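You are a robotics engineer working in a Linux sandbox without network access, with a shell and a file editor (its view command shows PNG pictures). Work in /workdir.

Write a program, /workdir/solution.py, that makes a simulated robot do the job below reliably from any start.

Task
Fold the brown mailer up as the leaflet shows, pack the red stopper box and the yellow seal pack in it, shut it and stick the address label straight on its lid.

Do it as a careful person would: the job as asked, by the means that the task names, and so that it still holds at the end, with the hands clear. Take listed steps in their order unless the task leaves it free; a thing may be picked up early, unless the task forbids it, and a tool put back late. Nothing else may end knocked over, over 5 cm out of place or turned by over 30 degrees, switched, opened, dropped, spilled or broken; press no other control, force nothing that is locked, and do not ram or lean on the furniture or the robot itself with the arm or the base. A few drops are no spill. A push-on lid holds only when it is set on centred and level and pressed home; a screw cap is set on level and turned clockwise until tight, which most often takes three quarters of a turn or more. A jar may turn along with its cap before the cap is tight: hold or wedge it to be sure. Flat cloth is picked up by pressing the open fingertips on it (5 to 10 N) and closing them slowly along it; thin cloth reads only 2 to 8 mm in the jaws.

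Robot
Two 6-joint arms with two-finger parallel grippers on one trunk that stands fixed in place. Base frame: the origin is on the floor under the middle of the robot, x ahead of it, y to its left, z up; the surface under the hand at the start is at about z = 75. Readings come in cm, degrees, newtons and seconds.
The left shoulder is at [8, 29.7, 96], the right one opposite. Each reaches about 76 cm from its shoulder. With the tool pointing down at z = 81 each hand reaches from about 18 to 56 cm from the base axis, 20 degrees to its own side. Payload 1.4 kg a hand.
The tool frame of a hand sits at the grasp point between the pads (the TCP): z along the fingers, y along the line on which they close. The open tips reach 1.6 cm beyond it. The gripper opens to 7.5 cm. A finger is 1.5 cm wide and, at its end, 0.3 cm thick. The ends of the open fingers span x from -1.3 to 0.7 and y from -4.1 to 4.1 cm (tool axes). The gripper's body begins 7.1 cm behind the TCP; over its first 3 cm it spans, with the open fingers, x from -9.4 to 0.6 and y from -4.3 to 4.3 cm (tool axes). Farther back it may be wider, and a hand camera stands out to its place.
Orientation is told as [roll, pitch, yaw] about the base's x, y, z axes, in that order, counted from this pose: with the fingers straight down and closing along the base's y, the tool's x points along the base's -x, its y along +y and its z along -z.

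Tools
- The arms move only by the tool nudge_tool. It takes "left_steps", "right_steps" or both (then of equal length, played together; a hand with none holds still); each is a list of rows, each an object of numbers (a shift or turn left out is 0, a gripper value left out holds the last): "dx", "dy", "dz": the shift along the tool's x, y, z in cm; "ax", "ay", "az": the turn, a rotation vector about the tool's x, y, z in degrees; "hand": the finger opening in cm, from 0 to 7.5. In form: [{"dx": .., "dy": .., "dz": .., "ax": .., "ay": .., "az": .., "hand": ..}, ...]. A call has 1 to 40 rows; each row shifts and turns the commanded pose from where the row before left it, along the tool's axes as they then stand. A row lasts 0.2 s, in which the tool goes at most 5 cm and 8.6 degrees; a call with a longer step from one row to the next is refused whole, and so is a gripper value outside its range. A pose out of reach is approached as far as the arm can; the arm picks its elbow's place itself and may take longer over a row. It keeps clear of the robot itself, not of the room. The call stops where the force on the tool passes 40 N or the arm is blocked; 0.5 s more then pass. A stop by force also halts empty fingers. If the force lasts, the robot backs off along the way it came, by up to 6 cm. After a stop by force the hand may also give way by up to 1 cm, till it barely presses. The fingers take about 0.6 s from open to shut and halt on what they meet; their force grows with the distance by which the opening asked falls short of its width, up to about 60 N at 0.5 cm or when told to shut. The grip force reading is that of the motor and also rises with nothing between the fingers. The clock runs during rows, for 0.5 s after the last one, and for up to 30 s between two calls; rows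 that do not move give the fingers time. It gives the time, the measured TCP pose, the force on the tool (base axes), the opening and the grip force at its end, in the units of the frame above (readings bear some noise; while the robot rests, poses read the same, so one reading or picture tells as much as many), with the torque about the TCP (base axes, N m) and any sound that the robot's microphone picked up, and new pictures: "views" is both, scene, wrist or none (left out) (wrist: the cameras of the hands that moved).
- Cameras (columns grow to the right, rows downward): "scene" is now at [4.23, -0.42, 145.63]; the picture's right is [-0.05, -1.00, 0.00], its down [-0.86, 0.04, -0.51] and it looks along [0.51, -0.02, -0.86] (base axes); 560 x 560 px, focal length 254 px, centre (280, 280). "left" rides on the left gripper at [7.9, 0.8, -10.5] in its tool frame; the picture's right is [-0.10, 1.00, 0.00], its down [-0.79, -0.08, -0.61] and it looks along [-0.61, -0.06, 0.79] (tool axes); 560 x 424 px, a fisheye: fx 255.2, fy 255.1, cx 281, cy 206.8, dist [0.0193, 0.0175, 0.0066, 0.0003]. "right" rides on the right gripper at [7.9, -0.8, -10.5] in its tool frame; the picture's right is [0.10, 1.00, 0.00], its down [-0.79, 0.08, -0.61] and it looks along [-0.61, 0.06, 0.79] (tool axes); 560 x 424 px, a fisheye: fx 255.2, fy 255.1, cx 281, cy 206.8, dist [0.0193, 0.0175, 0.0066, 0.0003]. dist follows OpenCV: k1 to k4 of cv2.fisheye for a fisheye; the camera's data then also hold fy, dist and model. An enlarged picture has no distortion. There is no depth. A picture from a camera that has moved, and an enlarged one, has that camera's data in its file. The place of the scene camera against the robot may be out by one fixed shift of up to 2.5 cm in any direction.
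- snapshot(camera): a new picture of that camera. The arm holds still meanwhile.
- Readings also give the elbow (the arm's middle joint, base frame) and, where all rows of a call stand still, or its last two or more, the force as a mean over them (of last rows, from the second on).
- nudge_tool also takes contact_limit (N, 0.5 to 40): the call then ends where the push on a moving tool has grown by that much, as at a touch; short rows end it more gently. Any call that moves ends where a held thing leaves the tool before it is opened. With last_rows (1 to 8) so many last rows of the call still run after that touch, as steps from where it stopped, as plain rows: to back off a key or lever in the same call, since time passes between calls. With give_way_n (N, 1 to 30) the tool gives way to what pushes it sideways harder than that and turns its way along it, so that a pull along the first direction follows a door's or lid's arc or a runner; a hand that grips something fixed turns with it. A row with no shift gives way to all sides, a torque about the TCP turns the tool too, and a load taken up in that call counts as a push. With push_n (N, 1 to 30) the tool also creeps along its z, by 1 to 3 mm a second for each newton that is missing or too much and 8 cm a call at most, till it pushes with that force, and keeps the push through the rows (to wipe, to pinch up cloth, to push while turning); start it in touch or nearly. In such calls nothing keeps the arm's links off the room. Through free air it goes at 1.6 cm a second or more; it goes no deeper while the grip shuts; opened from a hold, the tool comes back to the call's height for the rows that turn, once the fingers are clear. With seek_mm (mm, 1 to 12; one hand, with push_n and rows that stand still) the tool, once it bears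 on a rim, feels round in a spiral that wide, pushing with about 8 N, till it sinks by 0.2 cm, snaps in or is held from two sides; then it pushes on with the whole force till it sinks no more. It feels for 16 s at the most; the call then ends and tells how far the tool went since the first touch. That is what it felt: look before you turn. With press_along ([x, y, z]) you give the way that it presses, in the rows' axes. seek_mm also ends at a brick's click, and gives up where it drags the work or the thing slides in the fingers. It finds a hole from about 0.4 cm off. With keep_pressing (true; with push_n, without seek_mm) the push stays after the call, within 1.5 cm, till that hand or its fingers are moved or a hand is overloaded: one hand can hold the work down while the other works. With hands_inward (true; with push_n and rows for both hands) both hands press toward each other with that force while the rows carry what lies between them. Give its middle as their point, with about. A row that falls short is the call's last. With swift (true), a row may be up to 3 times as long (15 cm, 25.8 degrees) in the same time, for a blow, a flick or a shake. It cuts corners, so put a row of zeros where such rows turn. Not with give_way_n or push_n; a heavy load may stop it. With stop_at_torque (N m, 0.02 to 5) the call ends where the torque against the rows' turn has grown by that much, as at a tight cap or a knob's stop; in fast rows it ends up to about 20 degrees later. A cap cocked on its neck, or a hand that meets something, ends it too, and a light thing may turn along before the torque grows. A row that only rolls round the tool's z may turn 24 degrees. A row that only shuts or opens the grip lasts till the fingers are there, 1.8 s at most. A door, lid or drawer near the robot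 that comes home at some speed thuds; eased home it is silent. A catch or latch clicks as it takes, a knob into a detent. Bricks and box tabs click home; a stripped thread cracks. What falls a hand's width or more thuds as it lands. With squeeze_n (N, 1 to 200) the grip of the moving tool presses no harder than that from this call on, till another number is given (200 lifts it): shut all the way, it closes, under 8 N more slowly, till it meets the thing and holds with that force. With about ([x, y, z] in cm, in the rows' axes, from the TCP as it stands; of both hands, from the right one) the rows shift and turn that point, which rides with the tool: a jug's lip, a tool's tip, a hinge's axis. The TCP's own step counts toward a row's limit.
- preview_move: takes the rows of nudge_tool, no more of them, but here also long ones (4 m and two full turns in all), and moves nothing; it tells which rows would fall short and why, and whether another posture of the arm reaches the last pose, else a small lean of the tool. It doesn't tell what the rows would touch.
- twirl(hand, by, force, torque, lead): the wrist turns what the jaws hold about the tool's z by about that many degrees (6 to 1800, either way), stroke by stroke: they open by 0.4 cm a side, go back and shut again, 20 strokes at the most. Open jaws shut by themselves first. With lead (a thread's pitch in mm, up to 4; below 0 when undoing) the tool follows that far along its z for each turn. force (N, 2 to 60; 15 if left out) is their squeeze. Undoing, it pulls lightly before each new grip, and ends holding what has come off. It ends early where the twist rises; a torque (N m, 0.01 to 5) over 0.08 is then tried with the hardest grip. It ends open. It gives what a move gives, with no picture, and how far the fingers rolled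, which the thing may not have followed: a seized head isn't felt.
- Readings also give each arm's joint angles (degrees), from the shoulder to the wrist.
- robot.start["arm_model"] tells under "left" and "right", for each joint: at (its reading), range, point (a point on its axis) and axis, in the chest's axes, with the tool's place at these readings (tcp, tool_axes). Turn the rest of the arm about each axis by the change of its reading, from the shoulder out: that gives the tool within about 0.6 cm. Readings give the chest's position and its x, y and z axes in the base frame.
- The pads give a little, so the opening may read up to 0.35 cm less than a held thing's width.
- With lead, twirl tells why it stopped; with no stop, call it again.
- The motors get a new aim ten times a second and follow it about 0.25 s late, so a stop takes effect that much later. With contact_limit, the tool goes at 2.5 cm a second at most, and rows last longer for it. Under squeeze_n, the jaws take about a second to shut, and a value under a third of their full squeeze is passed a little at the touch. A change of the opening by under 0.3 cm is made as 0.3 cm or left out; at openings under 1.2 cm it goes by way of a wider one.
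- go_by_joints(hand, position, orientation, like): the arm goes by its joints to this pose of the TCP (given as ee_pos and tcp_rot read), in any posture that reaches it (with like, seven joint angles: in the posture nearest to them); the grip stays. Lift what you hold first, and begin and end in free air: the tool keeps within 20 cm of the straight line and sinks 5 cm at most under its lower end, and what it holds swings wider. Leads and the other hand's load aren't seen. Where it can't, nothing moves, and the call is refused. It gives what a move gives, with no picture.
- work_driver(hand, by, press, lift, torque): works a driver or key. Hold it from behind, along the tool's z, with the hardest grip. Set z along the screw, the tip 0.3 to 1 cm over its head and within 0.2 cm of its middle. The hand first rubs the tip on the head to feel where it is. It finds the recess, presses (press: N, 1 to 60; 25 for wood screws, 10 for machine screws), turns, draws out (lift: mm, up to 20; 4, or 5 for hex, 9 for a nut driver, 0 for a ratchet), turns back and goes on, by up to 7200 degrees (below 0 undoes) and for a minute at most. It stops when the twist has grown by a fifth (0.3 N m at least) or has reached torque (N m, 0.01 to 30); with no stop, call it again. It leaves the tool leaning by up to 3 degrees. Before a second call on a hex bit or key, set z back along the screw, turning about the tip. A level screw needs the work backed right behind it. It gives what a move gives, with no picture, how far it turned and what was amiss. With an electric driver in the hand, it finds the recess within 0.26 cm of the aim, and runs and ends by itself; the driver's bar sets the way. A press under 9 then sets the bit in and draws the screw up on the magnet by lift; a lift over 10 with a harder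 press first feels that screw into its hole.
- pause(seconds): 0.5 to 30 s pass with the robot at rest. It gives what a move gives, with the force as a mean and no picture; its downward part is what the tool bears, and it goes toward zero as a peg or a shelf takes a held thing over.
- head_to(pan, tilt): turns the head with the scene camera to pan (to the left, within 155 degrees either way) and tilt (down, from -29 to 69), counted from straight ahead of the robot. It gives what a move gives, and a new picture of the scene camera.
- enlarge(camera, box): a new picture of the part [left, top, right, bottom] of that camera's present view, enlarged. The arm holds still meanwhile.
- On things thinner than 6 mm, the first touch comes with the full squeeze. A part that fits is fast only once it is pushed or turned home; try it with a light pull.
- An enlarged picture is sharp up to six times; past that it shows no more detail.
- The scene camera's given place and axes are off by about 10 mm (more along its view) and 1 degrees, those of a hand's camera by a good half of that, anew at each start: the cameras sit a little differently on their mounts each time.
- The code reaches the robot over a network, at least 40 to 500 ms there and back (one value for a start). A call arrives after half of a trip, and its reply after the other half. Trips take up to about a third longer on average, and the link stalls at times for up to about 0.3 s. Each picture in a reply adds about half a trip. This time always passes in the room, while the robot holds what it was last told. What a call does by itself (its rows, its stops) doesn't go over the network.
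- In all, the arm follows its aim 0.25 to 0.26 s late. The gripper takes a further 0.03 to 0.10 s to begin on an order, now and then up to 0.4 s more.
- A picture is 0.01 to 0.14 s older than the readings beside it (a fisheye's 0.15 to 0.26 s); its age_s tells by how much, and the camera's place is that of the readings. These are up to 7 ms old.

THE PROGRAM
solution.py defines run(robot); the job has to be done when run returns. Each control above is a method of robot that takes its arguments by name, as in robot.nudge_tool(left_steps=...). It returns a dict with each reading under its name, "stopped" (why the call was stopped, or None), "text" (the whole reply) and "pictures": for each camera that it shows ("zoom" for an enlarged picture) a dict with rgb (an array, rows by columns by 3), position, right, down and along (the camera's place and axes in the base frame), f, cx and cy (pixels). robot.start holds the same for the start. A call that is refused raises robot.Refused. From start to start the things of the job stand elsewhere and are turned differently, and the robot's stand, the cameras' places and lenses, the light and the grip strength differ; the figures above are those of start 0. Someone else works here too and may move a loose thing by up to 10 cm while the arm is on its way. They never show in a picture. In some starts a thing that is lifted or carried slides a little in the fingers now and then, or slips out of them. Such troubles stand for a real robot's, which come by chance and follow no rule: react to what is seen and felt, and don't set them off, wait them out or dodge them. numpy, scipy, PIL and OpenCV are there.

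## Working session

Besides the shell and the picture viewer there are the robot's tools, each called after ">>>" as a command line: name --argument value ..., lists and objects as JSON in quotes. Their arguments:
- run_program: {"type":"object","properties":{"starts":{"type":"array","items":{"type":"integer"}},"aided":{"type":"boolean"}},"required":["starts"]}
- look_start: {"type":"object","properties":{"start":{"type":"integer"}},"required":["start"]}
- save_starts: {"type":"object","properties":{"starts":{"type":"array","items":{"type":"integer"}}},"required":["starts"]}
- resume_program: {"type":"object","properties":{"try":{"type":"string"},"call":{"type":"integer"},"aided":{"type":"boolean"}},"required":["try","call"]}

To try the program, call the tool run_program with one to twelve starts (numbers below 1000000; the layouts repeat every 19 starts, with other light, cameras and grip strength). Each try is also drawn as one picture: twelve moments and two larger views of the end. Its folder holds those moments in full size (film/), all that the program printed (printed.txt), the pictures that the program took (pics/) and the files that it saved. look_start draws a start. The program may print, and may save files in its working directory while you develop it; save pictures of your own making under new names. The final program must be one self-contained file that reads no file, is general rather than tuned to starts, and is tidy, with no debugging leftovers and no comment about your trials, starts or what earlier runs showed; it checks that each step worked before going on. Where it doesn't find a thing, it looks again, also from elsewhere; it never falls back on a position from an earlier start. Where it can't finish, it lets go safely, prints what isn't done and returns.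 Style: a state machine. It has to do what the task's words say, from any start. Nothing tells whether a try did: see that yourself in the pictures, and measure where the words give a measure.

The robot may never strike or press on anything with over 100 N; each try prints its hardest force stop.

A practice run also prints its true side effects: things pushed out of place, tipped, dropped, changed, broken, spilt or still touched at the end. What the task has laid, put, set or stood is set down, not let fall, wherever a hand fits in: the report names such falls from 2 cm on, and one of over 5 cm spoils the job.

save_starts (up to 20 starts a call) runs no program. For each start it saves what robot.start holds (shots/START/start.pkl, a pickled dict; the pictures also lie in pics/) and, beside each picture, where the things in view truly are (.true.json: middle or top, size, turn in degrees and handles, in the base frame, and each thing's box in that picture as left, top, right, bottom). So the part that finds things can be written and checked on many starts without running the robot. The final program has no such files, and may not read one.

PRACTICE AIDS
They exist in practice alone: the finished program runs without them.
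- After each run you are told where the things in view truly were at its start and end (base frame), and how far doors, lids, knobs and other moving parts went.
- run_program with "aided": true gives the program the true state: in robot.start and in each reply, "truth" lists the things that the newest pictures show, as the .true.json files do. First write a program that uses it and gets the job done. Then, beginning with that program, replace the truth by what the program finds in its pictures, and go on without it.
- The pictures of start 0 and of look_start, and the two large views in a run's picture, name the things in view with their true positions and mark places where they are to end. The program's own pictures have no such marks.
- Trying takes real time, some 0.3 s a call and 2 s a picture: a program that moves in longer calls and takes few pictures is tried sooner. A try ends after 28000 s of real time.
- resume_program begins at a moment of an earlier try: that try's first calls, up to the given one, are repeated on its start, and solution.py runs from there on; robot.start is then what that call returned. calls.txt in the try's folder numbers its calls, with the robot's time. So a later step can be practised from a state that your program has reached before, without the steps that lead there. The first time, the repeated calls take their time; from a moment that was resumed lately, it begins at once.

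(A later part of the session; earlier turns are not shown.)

```bash
cd /workdir; ls; ls dev dev/fin; wc -l dev/fin/*.py dev/*.py
```

```text
__pycache__
dev
geo.py
kin.py
pics
runs
shots
solution.py
start0
dev:
blank.png
build.py
core.py
dry.py
e1.py
e2.py
e3.py
e4.py
exp0.py
f1.py
f2.py
f2_corner.py
f2_run31.py
f2_twohand.py
feas.py
fin
fitg.py
fitg2.py
fitk.py
flt.sh
fp.py
geom.py
guard.py
lay.py
lg.sh
ls.sh
mc.sh
mcs.py
mk.py
mk1.py
mont.py
rd.py
rect.py
s1.py
sh.sh
sh2.sh
sim.py
t.sh
t3.py
t4.py
t_kin.py
tabs.py
top.py
vis.py
vt.py
vtest.py
x1.py
x2.py
x3.py

dev/fin:
a_core.py
b_shape.py
c_arms.py
d_plan.py
z_dev.py
   288 dev/fin/a_core.py
   219 dev/fin/b_shape.py
   105 dev/fin/c_arms.py
   154 dev/fin/d_plan.py
    34 dev/fin/z_dev.py
     8 dev/build.py
   260 dev/core.py
    39 dev/dry.py
    11 dev/e1.py
    45 dev/e2.py
    67 dev/e3.py
    38 dev/e4.py
    90 dev/exp0.py
   168 dev/f1.py
   310 dev/f2.py
   307 dev/f2_corner.py
   310 dev/f2_run31.py
   305 dev/f2_twohand.py
    31 dev/feas.py
    55 dev/fitg.py
    19 dev/fitg2.py
    22 dev/fitk.py
     1 dev/fp.py
   156 dev/geom.py
    37 dev/guard.py
    10 dev/lay.py
     6 dev/mcs.py
    17 dev/mk.py
     5 dev/mk1.py
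    18 dev/mont.py
    14 dev/rd.py
    15 dev/rect.py
    45 dev/s1.py
   159 dev/sim.py
     7 dev/t3.py
    31 dev/t4.py
    11 dev/t_kin.py
    19 dev/tabs.py
    19 dev/top.py
   219 dev/vis.py
    57 dev/vt.py
    15 dev/vtest.py
    26 dev/x1.py
    28 dev/x2.py
     5 dev/x3.py
  3805 total
```

```bash
cd /workdir/dev; cat fin/a_core.py
```

```text
"""Fold the mailer, pack it, shut it and label it."""
import itertools
import re
from collections import Counter, namedtuple

import cv2
import numpy as np
from scipy import ndimage
from scipy.optimize import least_squares
from scipy.spatial import cKDTree
from scipy.spatial.distance import cdist
from scipy.spatial.transform import Rotation


class Trouble(Exception):
    """A step did not go as it should."""


Pose = namedtuple("Pose", "p R opening", defaults=(None,))

SIDE = {"left": 1, "right": -1}
OTHER = {"left": "right", "right": "left"}
DOWN = np.diag([-1.0, 1.0, -1.0])
EX, EY, EZ = np.eye(3)


def vec(*a):
    return np.array(a, float)


def unit(v):
    return np.asarray(v, float) / np.linalg.norm(v)


def turn(axis, degrees):
    return cv2.Rodrigues(np.asarray(axis, float) * np.radians(degrees))[0]


def rotvec(R):
    return Rotation.from_matrix(R).as_rotvec(degrees=True)


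def from_rotvec(v):
    return Rotation.from_rotvec(v, degrees=True).as_matrix()


def from_rpy(rpy):
    return Rotation.from_euler("xyz", rpy, degrees=True).as_matrix() @ DOWN


def heading(v):
    return np.degrees(np.arctan2(v[1], v[0]))


def wrap(a):
    return (a + 180.0) % 360.0 - 180.0


def axes(z, x):
    """Tool axes with the fingers along z and the tool's x as near to x as can be."""
    z = unit(z)
    x = unit(np.asarray(x, float) - z * np.dot(x, z))
    return np.column_stack([x, np.cross(z, x), z])


JOINT_LOW = vec(-148, -88, 2, -88, 2, -118)
JOINT_HIGH = vec(173, 118, 175, 88, 178, 118)


def joints_for(hand, p, R):
    """Joint angles that put the TCP at p with axes R, and the least room (degrees) to a limit."""
    s = SIDE[hand]
    w = p - 16.63 * R[:, 2] - 4.4 * R[:, 0] - vec(6, 30 * s, 96)
    az = np.arctan2(w[1], w[0])
    radial, lateral = vec(np.cos(az), np.sin(az), 0), vec(-np.sin(az), np.cos(az), 0)
    z = R[:, 2]
    q6 = np.arccos(np.clip(-s * z @ lateral, -1, 1))
    pitch = np.arctan2(z @ radial, z[2]) % (2 * np.pi)
    x0 = radial * np.cos(pitch) - EZ * np.sin(pitch)
    q7 = s * np.arctan2(-np.cross(x0, R[:, 0]) @ z, x0 @ R[:, 0])
    r, h = w @ radial - 2 - 7.4 * np.sin(pitch), w[2] - 7.4 * np.cos(pitch)
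    upper, fore, bend = 26.4, np.hypot(24.5, 6), np.arctan2(6, 24.5)
    d = np.hypot(r, h)
    c = (d * d - upper ** 2 - fore ** 2) / (2 * upper * fore)
    elbow = np.arccos(np.clip(c, -1, 1))
    q2 = np.arctan2(r, h) - np.arctan2(fore * np.sin(elbow), upper + fore * np.cos(elbow))
    q4 = elbow + bend
    q = np.degrees([-s * az, q2, q4, pitch - q2 - q4, q6, q7])
    room = min((q - JOINT_LOW).min(), (JOINT_HIGH - q).min(), (upper + fore - d) * 10)
    return q, room


def chain(hand, q):
    """Points on and axes of the six joints, and the TCP's place and axes."""
    s = SIDE[hand]
    steps = (vec(6, 30 * s, 96), vec(2, 0, 0), vec(0, 0, 26.4), vec(-6, 0, 24.5), vec(0, 0, 7.4), vec(0, 0, 0))
    hinges = (-s * EZ, EY, EY, EY, -s * EX, EY)
    p, R, points, dirs = np.zeros(3), np.eye(3), [], []
    for step, hinge, angle in zip(steps, hinges, q):
        p = p + R @ step
        points.append(p)
        dirs.append(R @ hinge)
        R = R @ turn(hinge, angle)
    return np.array(points), np.array(dirs), p + R @ vec(4.4, -16.63 * s, 0), R @ axes(-s * EY, EX)


STIFFNESS = vec(80, 80, 80, 10, 10, 10)


def pushing(hand, pose, force, point):
    """The pose to ask for, so that the soft arm stands at pose and pushes with force at point."""
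    q, _ = joints_for(hand, pose.p, pose.R)
    points, dirs, p0, R0 = chain(hand, q)
    torque = np.cross(dirs, (point - points) / 100) @ force
    _, _, p1, R1 = chain(hand, q + np.degrees(torque / STIFFNESS))
    return Pose(pose.p + p1 - p0, R1 @ R0.T @ pose.R, pose.opening)


def swung(pose, centre, T):
    return Pose(centre + T @ (pose.p - centre), T @ pose.R, pose.opening)


def shifted(pose, shift):
    return pose._replace(p=pose.p + shift)


def opened(pose, opening):
    return pose._replace(opening=opening)


def backed(pose, distance):
    return shifted(pose, -distance * pose.R[:, 2])


TABLE = 75.0
CARD = 0.25
TIP = vec(0, 0, 1.6)


def rectangle(u0, u1, v0, v1):
    return [(u0, v0), (u1, v0), (u1, v1), (u0, v1)]


def cut_out():
    """The blank's panels: parent, a point on the crease, its axis and the outline (u to the lid, v to the left)."""
    tuck = [(25.24, 8.25), (29.6, 8.25), (31.15, 7.6), (31.8, 6.05)]
    ear = [(6.45, 9.48), (6.45, 14.75), (6.8, 15.1), (11.4, 15.1), (12.8, 12.65), (13, 9.48)]
    wing = [(13.5, 8.7), (14.1, 10.7), (15.3, 12.2), (16.9, 13.7), (18.6, 14.85), (22.4, 14.85), (24.55, 8.7)]
    panels = {
        "base": (None, (0, 0), EX, rectangle(-6.15, 6.15, -9.83, 9.83)),
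        "front wall": ("base", (-6.15, 0), EY, rectangle(-13.15, -6.15, -9.48, 9.48)),
        "back wall": ("base", (6.15, 0), -EY, rectangle(6.15, 13.23, -9.48, 9.48)),
        "lid": ("back wall", (13.23, 0), -EY, rectangle(13.23, 25.24, -8.7, 8.7)),
        "tuck flap": ("lid", (25.24, 0), -EY, tuck + [(u, -v) for u, v in tuck[::-1]]),
    }
    for hand, s in SIDE.items():
        for name, parent, v0, outline in (
                ("front ear", "front wall", 9.48, [(-u, v) for u, v in ear]),
                ("back ear", "back wall", 9.48, ear),
                ("lid wing", "lid", 8.7, wing),
                ("outer wall", "base", 9.83, rectangle(-6.27, 6.27, 9.83, 16.92)),
                ("wall top", hand + " outer wall", 16.92, rectangle(-5.85, 5.85, 16.92, 17.6)),
                ("inner wall", hand + " wall top", 17.6, [(-5.85, 17.6), (5.85, 17.6), (5.55, 24.35), (-5.55, 24.35)])):
            panels[f"{hand} {name}"] = (parent, (0, s * v0), s * EX, [(u, s * v) for u, v in outline])
    return {name: (parent, vec(*point, 0), axis, np.c_[outline, np.zeros(len(outline))])
            for name, (parent, point, axis, outline) in panels.items()}


PANELS = cut_out()


def fill(outline, step=1.2):
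    """Points all over a flat outline."""
    low, high = outline.min(0), outline.max(0)
    grid = [(u, v, 0) for u in np.arange(low[0], high[0], step) for v in np.arange(low[1], high[1], step)]
    shape = outline[:, :2].astype(np.float32)
    inside = [p for p in grid if cv2.pointPolygonTest(shape, (float(p[0]), float(p[1])), False) > 0]
    rim = [np.linspace(a, b, int(np.linalg.norm(b - a) / step) + 2) for a, b in zip(outline, np.roll(outline, -1, 0))]
    return np.vstack([np.reshape(inside, (-1, 3))] + rim)


FILLED = {name: fill(panel[3]) for name, panel in PANELS.items()}


def placements(origin, M, angles):
    """For each panel, the turn and shift that take it from the flat blank into the room."""
    placed = {"base": (M, origin + M[:, 2] * CARD / 2)}
    for name, (parent, point, axis, _) in list(PANELS.items())[1:]:
        R, t = placed[parent]
        bend = turn(axis, angles.get(name, 0))
        placed[name] = (R @ bend, t + R @ (point - bend @ point))
    return placed


def block_points(centre, yaw, size):
    """Points on the top and the sides of a block that stands on the table."""
    a, b, height = size
    top = fill(np.c_[rectangle(-a / 2, a / 2, -b / 2, b / 2), np.zeros(4)], 1.5)
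    rim = top[(np.abs(top[:, 0]) > a / 2 - 0.01) | (np.abs(top[:, 1]) > b / 2 - 0.01)]
    points = np.vstack([top + EZ * height] + [rim + EZ * z for z in np.arange(1, height - 0.5, 1.5)])
    return points @ turn(EZ, yaw).T + vec(*centre[:2], TABLE)


def hand_balls(opening):
    """Balls (x, y, z, radius in tool axes) that cover the fingers, the body and the camera."""
    balls = []
    for s in (1, -1):
        for z, thick in ((1.2, 0.3), (0, 0.6), (-1.5, 0.9), (-3.2, 1.6), (-5, 2.4), (-7, 2.8)):
            radius = max(0.5, thick / 2)
            for x in np.linspace(0.6 - radius, z - 2.2 + radius, int((2.8 - z) / (1.6 * radius)) + 1):
                balls.append((x, s * (opening + thick) / 2, z, radius))
    balls += [(x, y, -9, 1.9) for x in np.linspace(-7.8, -1, 4) for y in (-2.8, 0, 2.8)]
    balls += [(-4.4, 0, z, 3.3) for z in (-12, -15)]
    balls += [(2, 0, -11, 1), (4, 0, -11, 1), (6, 0, -11, 1), (8.8, 0, -11.6, 2.6)]
    return np.array(balls)


def arm_balls(hand, q, opening):
    """Centres and radii of balls that cover the hand, the wrist and the arm, in this order."""
    points, _, p, R = chain(hand, q)
    balls = hand_balls(opening)
    links = [np.linspace(points[5], points[3], 3), np.linspace(points[3], points[2], 7)[1:],
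             np.linspace(points[2], points[1], 7)[1:]]
    centres = np.vstack([p + balls[:, :3] @ R.T] + links)
    return centres, np.r_[balls[:, 3], [3.8] * 3, [3.7] * 12]


def own_room(centres, radii, hand):
    """How far an arm's balls keep from the robot's deck, its shoulder and its own upper arm."""
    moving, size = centres[:-6], radii[:-6]
    dx, dz = moving[:, 0] - 13.5, moving[:, 2] - 84
    deck = np.hypot(np.maximum(dx, 0), np.maximum(dz, 0)) + np.minimum(np.maximum(dx, dz), 0) - size
    fixed = np.vstack([centres[-6:], vec(6, 30 * SIDE[hand], 88)])
    arm = cdist(moving[:-6], fixed).min(1) - size[:-6] - 3.7
    return min(deck.min() - 2.5, arm.min() - 1)


class Obstacles:
    """What one arm has to keep clear of."""

    def __init__(self, hand, points, other_arm):
        self.hand, self.tree, self.other_arm = hand, cKDTree(points), other_arm

    def room(self, q, opening):
        centres, radii = arm_balls(self.hand, q, opening)
        things = (self.tree.query(centres, distance_upper_bound=12)[0] - radii).min()
        table = (centres[:, 2] - radii).min() - TABLE
        others, sizes = self.other_arm
        arms = (cdist(centres, others) - radii[:, None] - sizes).min() - 1.5
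        return min(things, table, arms, own_room(centres, radii, self.hand), 8)

    def route(self, start, goal, opening, want=3.0):
        """Joint angles to pass on the way from start to goal, and by how much the route is too tight."""
        ends = [(q, chain(self.hand, q), self.room(q, opening)) for q in (start, goal)]

        def pinch(a, b, give_up):
            worst = 0
            steps = np.linspace(a, b, int(np.abs(b - a).max() / 4) + 3)
            for q in steps[np.argsort(np.abs(np.linspace(-1, 1, len(steps))))]:
                need = min([want] + [room - 0.3 + np.abs(q - end).max() / 12 for end, _, room in ends])
                worst = max(worst, need - self.room(q, opening))
                if worst >= give_up:
                    break
            return worst

        best, least = [start, goal], pinch(start, goal, np.inf)
        chance = np.random.default_rng(0)
        for attempt in range(150):
            if least <= 0:
                break
            spread = 4 + attempt / 8
            vias = []
            for _, (_, _, p, R), _ in ends:
                shift = chance.normal(0, spread / 2, 3) + vec(0, SIDE[self.hand] * 0.4, 0.7) * spread
                q, room = joints_for(self.hand, p + shift - R[:, 2] * chance.uniform(0, spread), R)
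                if room > 4 and chance.random() < 0.75:
                    vias.append(q)
            if len(vias) < 2 and attempt % 2:
                middle = np.mean([start, goal], 0) + chance.normal(0, 2 * spread, 6)
                vias = [np.clip(middle, JOINT_LOW + 8, JOINT_HIGH - 8)]
            route, worst = [start] + vias + [goal], 0
            for a, b in zip(route, route[1:]):
                worst = max(worst, pinch(a, b, least))
                if worst >= least:
                    break
            else:
                best, least = route, worst
        return best, least
```

```bash
cd /workdir/dev; cat fin/b_shape.py
```

```text
NAMES = list(PANELS)
CHAINS = {"base": []}
for _name in NAMES[1:]:
    CHAINS[_name] = CHAINS[PANELS[_name][0]] + [_name]


def panel_map(scale=10):
    """Which panel lies at each place of the flat blank."""
    labels = np.full((80 * scale, 80 * scale), -1, np.int8)
    for i, name in enumerate(NAMES):
        cv2.fillPoly(labels, [np.round((PANELS[name][3][:, 1::-1] + 40) * scale).astype(np.int32)], i)
    return labels


def rim_samples(step=0.6):
    """Points along the panels' outlines: the panel, the place, and the directions along and out of the rim."""
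    rows = []
    for i, name in enumerate(NAMES):
        outline = PANELS[name][3]
        for a, b in zip(outline, np.roll(outline, -1, 0)):
            along = unit(b - a)
            out = np.cross(along, EZ) * np.sign(np.cross(along, EZ) @ (a - outline.mean(0)))
            count = max(1, round(np.linalg.norm(b - a) / step))
            rows += [np.r_[i, a + (b - a) * (k + 0.5) / count, along, out] for k in range(count)]
    rows = np.array(rows)
    return rows[:, 0].astype(int), rows[:, 1:4], rows[:, 4:7], rows[:, 7:]


PANEL_MAP = panel_map()
RIM = rim_samples()


class View:
    """A picture of the scene camera, with the camera's place put right."""

    def __init__(self, picture, fix, arms=None, tint=(0.0, 0.6)):
        R, shift = fix
        self.position = R @ np.array(picture["position"]) + shift
        self.axes = R @ np.column_stack([picture["right"], picture["down"], picture["along"]])
        self.f, self.centre = picture["f"], vec(picture["cx"] - 0.5, picture["cy"] - 0.5)
        self.rgb = picture["rgb"]
        self.logs = np.log(cv2.GaussianBlur(self.rgb.astype(np.float32), (0, 0), 0.8) + 6)
        self.light = self.logs.mean(2)
        self.warm = self.logs[..., 0] - self.logs[..., 2]
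        self.brown = (self.warm - tint[0]) / (tint[1] - tint[0])
        self.arms = arms

    def project(self, points):
        local = (np.asarray(points, float) - self.position) @ self.axes
        return local[..., :2] / local[..., 2:] * self.f + self.centre

    def at_height(self, pixels, z):
        flat = (np.asarray(pixels, float) - self.centre) / self.f
        rays = np.concatenate([flat, np.ones_like(flat[..., :1])], -1) @ self.axes.T
        return self.position + rays * (z - self.position[2]) / rays[..., 2:]

    def sample(self, image, points):
        pixels = self.project(points).astype(np.float32)
        return cv2.remap(image, pixels[..., 0], pixels[..., 1], cv2.INTER_LINEAR, borderMode=cv2.BORDER_REPLICATE)

    def shows(self, points):
        """Which points lie in the picture and are not hidden by the arms."""
        pixels = self.project(points)
        inside = ((pixels > 4) & (pixels < np.array(self.light.shape[::-1]) - 5)).all(1)
        if self.arms is None:
            return inside
        centres, radii = self.arms[0] - self.position, self.arms[1]
        rays = points - self.position
        far = np.linalg.norm(rays, axis=1, keepdims=True)
        depth = rays / far @ centres.T
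        hidden = ((centres ** 2).sum(1) - depth ** 2 < radii ** 2) & (depth < far + 1)
        return inside & ~hidden.any(1)


class Shape:
    """The mailer in the room: the place and axes of its base and the angle of each crease."""

    def __init__(self, origin, M, angles):
        self.origin, self.M, self.angles = origin, M, dict(angles)
        placed = placements(origin, M, angles)
        self.R = np.array([placed[name][0] for name in NAMES])
        self.t = np.array([placed[name][1] for name in NAMES])

    def bent(self, changes):
        return Shape(self.origin, self.M, {**self.angles, **changes})

    def first_hit(self, eye, points):
        """The first panel on the line of sight to each point (or -1), and how far before the point it lies."""
        start = np.einsum("kji,kj->ki", self.R, eye - self.t)[:, None]
        rays = (points - eye) @ self.R
        share = -start[..., 2] / np.where(np.abs(rays[..., 2]) < 1e-6, 1e-6, rays[..., 2])
        cells = np.clip((start[..., :2] + rays[..., :2] * share[..., None] + 40) * 10 + 0.5, 0, 799).astype(int)
        hit = PANEL_MAP[cells[..., 0], cells[..., 1]] == np.arange(len(NAMES))[:, None]
        share = np.where(hit, share, 9)
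        before = (1 - share.min(0)) * np.linalg.norm(points - eye, axis=1)
        return np.where(hit.any(0), share.argmin(0), -1), before

    def edges(self, view):
        """The rim points that the picture should show: panel, place, direction across, and if on the outline."""
        panel = RIM[0]
        points, along, out = (np.einsum("nij,nj->ni", self.R[panel], x) for x in RIM[1:])
        points, normal = points + self.t[panel], self.R[panel, :, 2]
        across = np.cross(points - view.position, along)
        size = np.linalg.norm(across, axis=1, keepdims=True)
        across *= np.where((across * out).sum(1, keepdims=True) < 0, -1, 1) / size
        next_to, cover = self.first_hit(view.position, points + across * 0.1)
        beside, gap = self.first_hit(view.position, points + across * 0.45)
        outline = beside < 0
        level = (np.abs((self.R[beside, :, 2] * normal).sum(1)) > 0.9) & (np.abs(gap) < 0.6)
        spread = size[:, 0] / np.linalg.norm(points - view.position, axis=1)
        keep = np.where(outline, next_to < 0, ~level & (cover < 0.5) & (gap < 0.5))
        keep &= (np.arange(len(points)) * 0.618 % 1 < spread) & view.shows(points)
        points = points + across * (outline * np.abs((across * normal).sum(1)) * CARD / 2)[:, None]
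        return panel[keep], points[keep], across[keep], outline[keep]

    def levers(self, panel, points, creases):
        """How the points move with a shift (cm) and a turn (degrees) of the whole, and with each crease."""
        moves = [np.broadcast_to(axis, points.shape) for axis in np.eye(3)]
        moves += [np.radians(np.cross(axis, points - self.origin)) for axis in np.eye(3)]
        for name in creases:
            i, (_, point, axis, _) = NAMES.index(name), PANELS[name]
            rides = np.array([name in CHAINS[other] for other in NAMES])[panel, None]
            moves.append(rides * np.radians(np.cross(self.R[i] @ axis, points - self.R[i] @ point - self.t[i])))
        return np.stack(moves, 1)


def evidence(view, points, across, outline, reach):
    """Offsets across the expected edges, and how much the picture looks like such an edge at each."""
    offsets = np.arange(-reach - 0.1, reach + 0.11, 0.05)
    line = points[:, None] + across[:, None] * offsets[:, None]
    brown, light = np.clip(view.sample(view.brown, line), 0, 1.1), view.sample(view.light, line)
    step = np.clip((brown[:, :-4] - brown[:, 4:]) / 0.5, 0, 1.3) * np.clip(brown[:, :-4] / 0.5, 0, 1)
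    shade = np.tanh(np.abs(light[:, :-4] - light[:, 4:]) / 0.25)
    shade *= np.clip(np.minimum(brown[:, :-4], brown[:, 4:]) / 0.3 - 1, 0, 1)
    return offsets[2:-2], np.where(outline[:, None], step, 0.7 * shade)


def support(view, shape, slack=0.15):
    """For each panel, the sum over its expected edge points of how well they are met, and their number."""
    panel, *edge = shape.edges(view)
    if not len(panel):
        return np.zeros((2, len(NAMES)))
    met = evidence(view, *edge, slack)[1].max(1)
    return np.array([np.bincount(panel, weights, len(NAMES)) for weights in (np.minimum(met, 1), None)])


def refine(view, shape, doubt, loose, widths=(0.6, 0.4, 0.25, 0.15, 0.1)):
    """Pull the shape onto the picture's edges.

    doubt tells how far the base may be shifted and turned, loose how far each crease may be off.
    Gives the new shape and the doubt that is left, in the same order.
    """
    prior = 1 / np.square(np.r_[doubt, list(loose.values())] + 1e-4)
    moved, known = np.zeros(len(prior)), np.diag(prior)
    for width in widths:
        panel, points, across, outline = shape.edges(view)
        if len(panel) < 8:
            break
        J = np.einsum("nkj,nj->nk", shape.levers(panel, points, loose), across)
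        offsets, met = evidence(view, points, across, outline, 0.2 + 2.5 * width)
        step = np.zeros(len(prior))
        for _ in range(6):
            pull = met ** 3 * np.exp(-0.5 * ((offsets - (J @ step)[:, None]) / width) ** 2)
            total = pull.sum(1) + 1e-9
            weight = total / (total + 0.8) / (0.25 + width) ** 2
            known = J.T * weight @ J + np.diag(prior)
            step = np.linalg.solve(known, J.T @ (weight * (pull @ offsets) / total) - prior * moved)
        moved += step
        angles = {name: shape.angles.get(name, 0) + change for name, change in zip(loose, step[6:])}
        shape = Shape(shape.origin + step[:3], from_rotvec(step[3:6]) @ shape.M, {**shape.angles, **angles})
    return shape, np.sqrt(np.diag(np.linalg.inv(known)))


def locate(view, shape, reach, turns):
    """The shift along the table and the turn at which the shape's outline covers the most brown card."""
    cell = 0.5
    half = 36 + reach
    ticks = np.arange(-half, half, cell)
    ground = shape.origin + np.stack(np.meshgrid(ticks, ticks, [0.0], indexing="ij"), -1)[:, :, 0]
    brown = view.sample(view.brown, ground)
    field = np.clip(brown * 2.5 - 1.25, -1, 1) * view.shows(ground.reshape(-1, 3)).reshape(brown.shape)
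    best, size = (-np.inf, shape), round(72 / cell)
    for angle in turns:
        turned = Shape(shape.origin, turn(EZ, angle) @ shape.M, shape.angles)
        mask = np.zeros((size, size), np.uint8)
        for name, R, t in zip(NAMES, turned.R, turned.t):
            shadow = view.at_height(view.project(PANELS[name][3] @ R.T + t), shape.origin[2]) - shape.origin
            cv2.fillPoly(mask, [np.round((shadow[:, 1::-1] + 36) / cell * 8).astype(np.int32)], 1, shift=3)
        template = 2.0 * mask - cv2.dilate(mask, np.ones((11, 11), np.uint8))
        score = cv2.matchTemplate(field.astype(np.float32), template.astype(np.float32), cv2.TM_CCORR)
        shift = vec(*np.unravel_index(score.argmax(), score.shape)) * cell - reach
        worth = score.max() / np.abs(template).sum()
        if worth > best[0]:
            best = worth, Shape(shape.origin + vec(*shift, 0), turned.M, shape.angles)
    return best


def agreement(view, shape):
    met, count = support(view, shape).sum(1)
    return met - 0.3 * count


def fit(view, shape, ranges, reach=5):
    """The shape that suits the picture best: near the given one, with some creases free within ranges."""
    steady = {name: 1.5 for name, angle in shape.angles.items() if abs(angle) > 8}
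    on_table = (1.5, 1.5, 0, 0, 0, 4)
    unsure = {**steady, **{name: (high - low) / 4 for name, (low, high) in ranges.items()}}
    starts = (shape, locate(view, shape, reach, range(-3 * reach, 3 * reach + 1, 3))[1])
    results = []
    for guess in starts:
        if results and np.linalg.norm(guess.origin - results[0][1].origin) < 0.5:
            break
        guess = Shape(*(lambda s: (s.origin, s.M))(refine(view, guess, on_table, unsure)[0]), shape.angles)
        for name, (low, high) in list(ranges.items()) * min(2, len(ranges)):
            trials = [guess.bent({name: angle}) for angle in np.arange(low, high + 1, 2.5)]
            guess = max(trials, key=lambda s: agreement(view, s) - abs(s.angles[name] - shape.angles.get(name, 0)) / 20)
        guess, doubt = refine(view, guess, on_table, {**steady, **dict.fromkeys(ranges, 4)}, (0.25, 0.15, 0.1))
        results.append((agreement(view, guess), guess, doubt))
    return max(results, key=lambda result: result[0])
```

```bash
cd /workdir/dev; cat fin/c_arms.py; cat fin/d_plan.py
```

```text
def parking(hand, opening=0):
    return Pose(vec(22, 40 * SIDE[hand], 100), DOWN, opening)


class Arms:
    """The two arms, with the pose that each hand was last told to take."""

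    def __init__(self, robot):
        self.robot, self.now, self.clicks = robot, dict(robot.start), 0
        self.aim = {hand: self.pose(hand) for hand in SIDE}

    def call(self, name, **arguments):
        try:
            reply = getattr(self.robot, name)(**arguments)
        except self.robot.Refused as refusal:
            raise Trouble(f"the robot refused a call: {refusal}") from refusal
        self.now.update(reply)
        self.clicks += "click" in str(reply.get("heard"))
        return reply

    def pose(self, hand):
        return Pose(np.array(self.now[hand + "_ee_pos"], float), from_rpy(self.now[hand + "_tcp_rot"]))

    def opening(self, hand):
        return self.now[hand + "_opening"]

    def joints(self, hand):
        return np.delete(self.now[hand + "_joint angles"], 2)

    def balls(self, hand):
        return arm_balls(hand, self.joints(hand), self.opening(hand))

    def point(self, hand, offset):
        """Where a point that rides with the tool is now."""
        pose = self.pose(hand)
        return pose.p + pose.R @ offset

    def rows(self, ways, speed, spin):
        """The rows that lead through the poses, and for each row the pose that it heads for."""
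        rows, legs, last = {hand: [] for hand in ways}, [], dict(self.aim)
        for leg, goals in enumerate(zip(*ways.values())):
            steps = {hand: (goal.p - last[hand].p, rotvec(last[hand].R.T @ goal.R)) for hand, goal in zip(ways, goals)}
            count = int(np.ceil(max(max(1, np.linalg.norm(shift) / speed, np.linalg.norm(angle) / spin)
                                    for shift, angle in steps.values())))
            legs += [leg] * count
            for (hand, (shift, angle)), goal in zip(steps.items(), goals):
                for i in range(count):
                    R = last[hand].R @ from_rotvec(angle * i / count)
                    row = dict(zip(("dx", "dy", "dz", "ax", "ay", "az"), (np.r_[shift @ R, angle] / count).tolist()))
                    rows[hand].append(row if goal.opening is None else {**row, "hand": float(goal.opening)})
                last[hand] = goal
        return rows, legs

    def move(self, ways, speed=3.0, spin=7.0, **options):
        """Take each hand through its poses, in rows of at most speed (cm) and spin (degrees)."""
        length = max(map(len, ways.values()))
        ways = {hand: list(way) + [way[-1]] * (length - len(way)) for hand, way in ways.items()}
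        rows, legs = self.rows(ways, speed, spin)
        for first in range(0, len(legs), 40):
            steps = {hand + "_steps": rows[hand][first:first + 40] for hand in ways}
            reply = self.call("nudge_tool", **steps, **options)
            if any("out of reach" in key for key in reply):
                self.aim.update({hand: self.pose(hand) for hand in ways})
                raise Trouble("a pose was out of reach")
            if reply["stopped"]:
                # A stop makes both hands' measured poses their commanded ones.
                meant, self.aim = self.aim, {hand: self.pose(hand) for hand in SIDE}
                row = re.search(r"row (\d+).*left the tool", reply["stopped"])
                if not row:
                    raise Trouble(reply["stopped"])
                leg = legs[min(first + max(int(row[1]) - 1, 0), len(legs) - 1)]
                rest = {hand: ways[hand][leg:] if hand in ways else [opened(meant[hand], None)] for hand in SIDE}
                return self.move(rest, speed, spin)
        self.aim.update({hand: way[-1] for hand, way in ways.items()})

    def go(self, hand, *way, **options):
        self.move({hand: way}, **options)

    def settle(self, hand, p, rounds=3):
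        """Make up for the soft joints until the TCP stands at p."""
        for _ in range(rounds):
            error = p - self.pose(hand).p
            size = np.linalg.norm(error)
            if size < 0.25:
                break
            self.go(hand, shifted(self.aim[hand], 0.9 * error * min(1, 3 / size)), speed=0.6)

    def way_to(self, hand, pose, points):
        """Poses that lead through free air to pose, clear of the points and of the other arm."""
        goal, room = joints_for(hand, pose.p, pose.R)
        if room < 0:
            raise Trouble(f"the {hand} hand cannot reach its place")
        start = joints_for(hand, *self.aim[hand][:2])[0]
        opening = self.opening(hand) if pose.opening is None else pose.opening
        route, tight = Obstacles(hand, points, self.balls(OTHER[hand])).route(start, goal, opening)
        note("route", hand, len(route), round(tight, 1)) if tight > 0.3 or len(route) > 2 else 0
        way = []
        for a, b in zip(route, route[1:]):
            for count in itertools.count(max(1, int(np.abs(b - a).max() / 6))):
                leg = [Pose(*chain(hand, q)[2:], pose.opening) for q in np.linspace(a, b, count + 1)]
                if all(np.linalg.norm(m.p - n.p) < 2.95 and np.linalg.norm(rotvec(m.R.T @ n.R)) < 6.95
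                       for m, n in zip(leg, leg[1:])):
                    break
            way += leg[1:]
        return way[:-1] + [pose]
class Side:
    """The mailer's axes as one hand sees them: u toward the lid, w toward that hand's side, and z up."""

    def __init__(self, hand, origin, M):
        self.hand, self.sign, self.origin, self.M = hand, SIDE[hand], origin, M

    @classmethod
    def of(cls, hand, place):
        return cls(hand, vec(place[0], place[1], TABLE), turn(EZ, place[2]))

    def along(self, u, w, z):
        return self.M @ vec(u, self.sign * w, z)

    def at(self, u, w, z):
        return self.origin + self.along(u, w, z)

    def local(self, p):
        return (p - self.origin) @ self.M * vec(1, self.sign, 1)

    def tool(self, yaw=0, out=0, back=0, swing=0):
        """Tool axes: turned by yaw, with the hand leaning out to its side and back toward the robot."""
        s = self.sign
        return self.M @ turn(EX, -s * out) @ turn(EY, -back) @ turn(EX, -s * swing) @ turn(EZ, -s * yaw) @ DOWN

    def finger(self, which, opening):
        """A fingertip in tool axes: -1 is the inner or near finger, 1 the outer or far one, 0 the middle."""
        return TIP + vec(0, self.sign * which * opening / 2, 0)

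    def tip(self, spot, lean, opening=0, finger=0, force=None):
        """The pose that has a fingertip at spot and, if a force is given, pushes there with it."""
        point, R = self.at(*spot), self.tool(*lean)
        pose = Pose(point - R @ self.finger(finger, opening), R, opening)
        return pose if force is None else pushing(self.hand, pose, self.along(*force), point)


def put(points, place):
    """Points given in the mailer's axes, in the room."""
    return points @ turn(EZ, place[2]).T + vec(place[0], place[1], TABLE)


def carried(pose, start, goal):
    """The pose of a hand that holds the mailer, once that has gone from one place to another."""
    return shifted(swung(pose, vec(*start[:2], 0), turn(EZ, goal[2] - start[2])), vec(*(goal - start)[:2], 0))


def between(start, goal):
    count = max(np.linalg.norm((goal - start)[:2]) / 2.5, abs(goal[2] - start[2]) / 6)
    return np.linspace(start, goal, int(count) + 2)


def card_points(angles):
    """Points all over the mailer, in its own axes."""
    placed = placements(np.zeros(3), np.eye(3), angles)
    return np.vstack([FILLED[name] @ R.T + t for name, (R, t) in placed.items()])


def within_reach(hand, pose, joints=4):
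    q, room = joints_for(hand, pose.p, pose.R)
    return room > joints and own_room(*arm_balls(hand, q, pose.opening), hand) > 1


def pose_balls(hand, pose):
    return arm_balls(hand, joints_for(hand, pose.p, pose.R)[0], pose.opening)


def gap(a, b):
    """The least distance between two sets of balls."""
    return (cdist(a[0], b[0]) - a[1][:, None] - b[1]).min()


class Room:
    """The table's outline, and points on the things that must stay where they are."""

    def __init__(self, outline, fixed):
        self.outline, self.fixed, self.tree = np.float32(outline), fixed, cKDTree(fixed)

    def inside(self, p):
        """How far a point lies within the table's edge."""
        return cv2.pointPolygonTest(self.outline, (float(p[0]), float(p[1])), True)

    def clearance(self, centres, radii=0.0):
        return (self.tree.query(centres, distance_upper_bound=10)[0] - radii).min()

    def takes(self, card, place, margin=2.0):
        """Whether the mailer lies firmly on the table there, clear of the other things."""
        return self.inside(put(vec(3, 0, 0), place)) > 6 and self.clearance(put(card, place)) > margin

    def admits(self, hand, pose, margin=1.0, joints=4):
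        return within_reach(hand, pose, joints) and self.clearance(*pose_balls(hand, pose)) > margin


FLAT = card_points({})[::3]
LOW_CORNER = vec(0.6, 0, 1.6)
NOTCHES = {"wing": (13.75, 11.2, 0.3, 0.95), "back": (6.9, 15.6, 0.7, 0.7),
           "front": (-6.9, 15.6, -0.7, 0.7), "tuck": (25.3, 8.7, 0.57, 0.82)}
FACING = (("back", "front"), ("tuck", "front"), ("wing", "front"), ("wing", "wing"))
PEG_PAIRS = list(dict.fromkeys(((a, s), (b, -s)) for pair in FACING for a, b in (pair, pair[::-1]) for s in (1, -1)))


def peg_spot(peg, place, out=0.0):
    """Where a fingertip stands in a notch of the flat blank's outline, or that far out of it."""
    (u, v, du, dv), s = NOTCHES[peg[0]], peg[1]
    return put(vec(u + du * out, s * (v + dv * out), 0), place)


def peg_pose(hand, spot):
    """The shut hand with its tip on spot, leaning away from its shoulder no more than its reach needs."""
    away = spot - vec(6, 30 * SIDE[hand], spot[2])
    lean = np.interp(np.linalg.norm(away), (22, 30, 44, 70), (-10, 0, 0, 57))
    R = turn(EZ, heading(away)) @ turn(EY, -lean) @ DOWN
    return Pose(spot - R @ LOW_CORNER, R, 0)


def pegs_fit(room, pair, place, out=0.0):
    poses = {}
    for hand, peg in zip(SIDE, pair):
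        spot = peg_spot(peg, place, out)
        poses[hand] = peg_pose(hand, spot)
        if room.inside(spot) < 2 or poses[hand].R[2, 2] > -0.72 or not room.admits(hand, poses[hand], 1.5, 7):
            return False
    return gap(*(pose_balls(*item) for item in poses.items())) > 3.5 and room.takes(FLAT, place, 1.2 if out else 2)


def shoves(room, start, goal):
    """Strokes (a pair of notches and a place) that bring the flat blank from start to goal."""
    def reached(place, pair, target):
        """How far toward target one stroke gets."""
        last = None
        if pegs_fit(room, pair, place, 2.5):
            for step in between(place, target)[1:]:
                if not pegs_fit(room, pair, step):
                    break
                last = step
        return last

    def finish(place):
        return next(([(pair, goal)] for pair in PEG_PAIRS if np.array_equal(reached(place, pair, goal), goal)), None)

    chance, tree, found = np.random.default_rng(0), [(start, [])], finish(start)
    for attempt in range(1500):
        if found and (len(found) < 3 or attempt > 600):
            break
        place, strokes = min((tree[i] for i in chance.integers(len(tree), size=2)),
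                             key=lambda node: abs(node[0][2] - goal[2]) + 35 * len(node[1]))
        pair = PEG_PAIRS[chance.integers(len(PEG_PAIRS))]
        target = vec(chance.uniform(28, 48), chance.uniform(-10, 16), chance.uniform(place[2], goal[2]) + chance.normal(0, 15))
        end = reached(place, pair, target)
        if end is not None and (not found or len(strokes) + 2 < len(found)):
            tree.append((end, strokes + [(pair, end)]))
            last = finish(end)
            found = tree[-1][1] + last if last else found
    if not found:
        raise Trouble("found no way to square up the blank")
    return found
```

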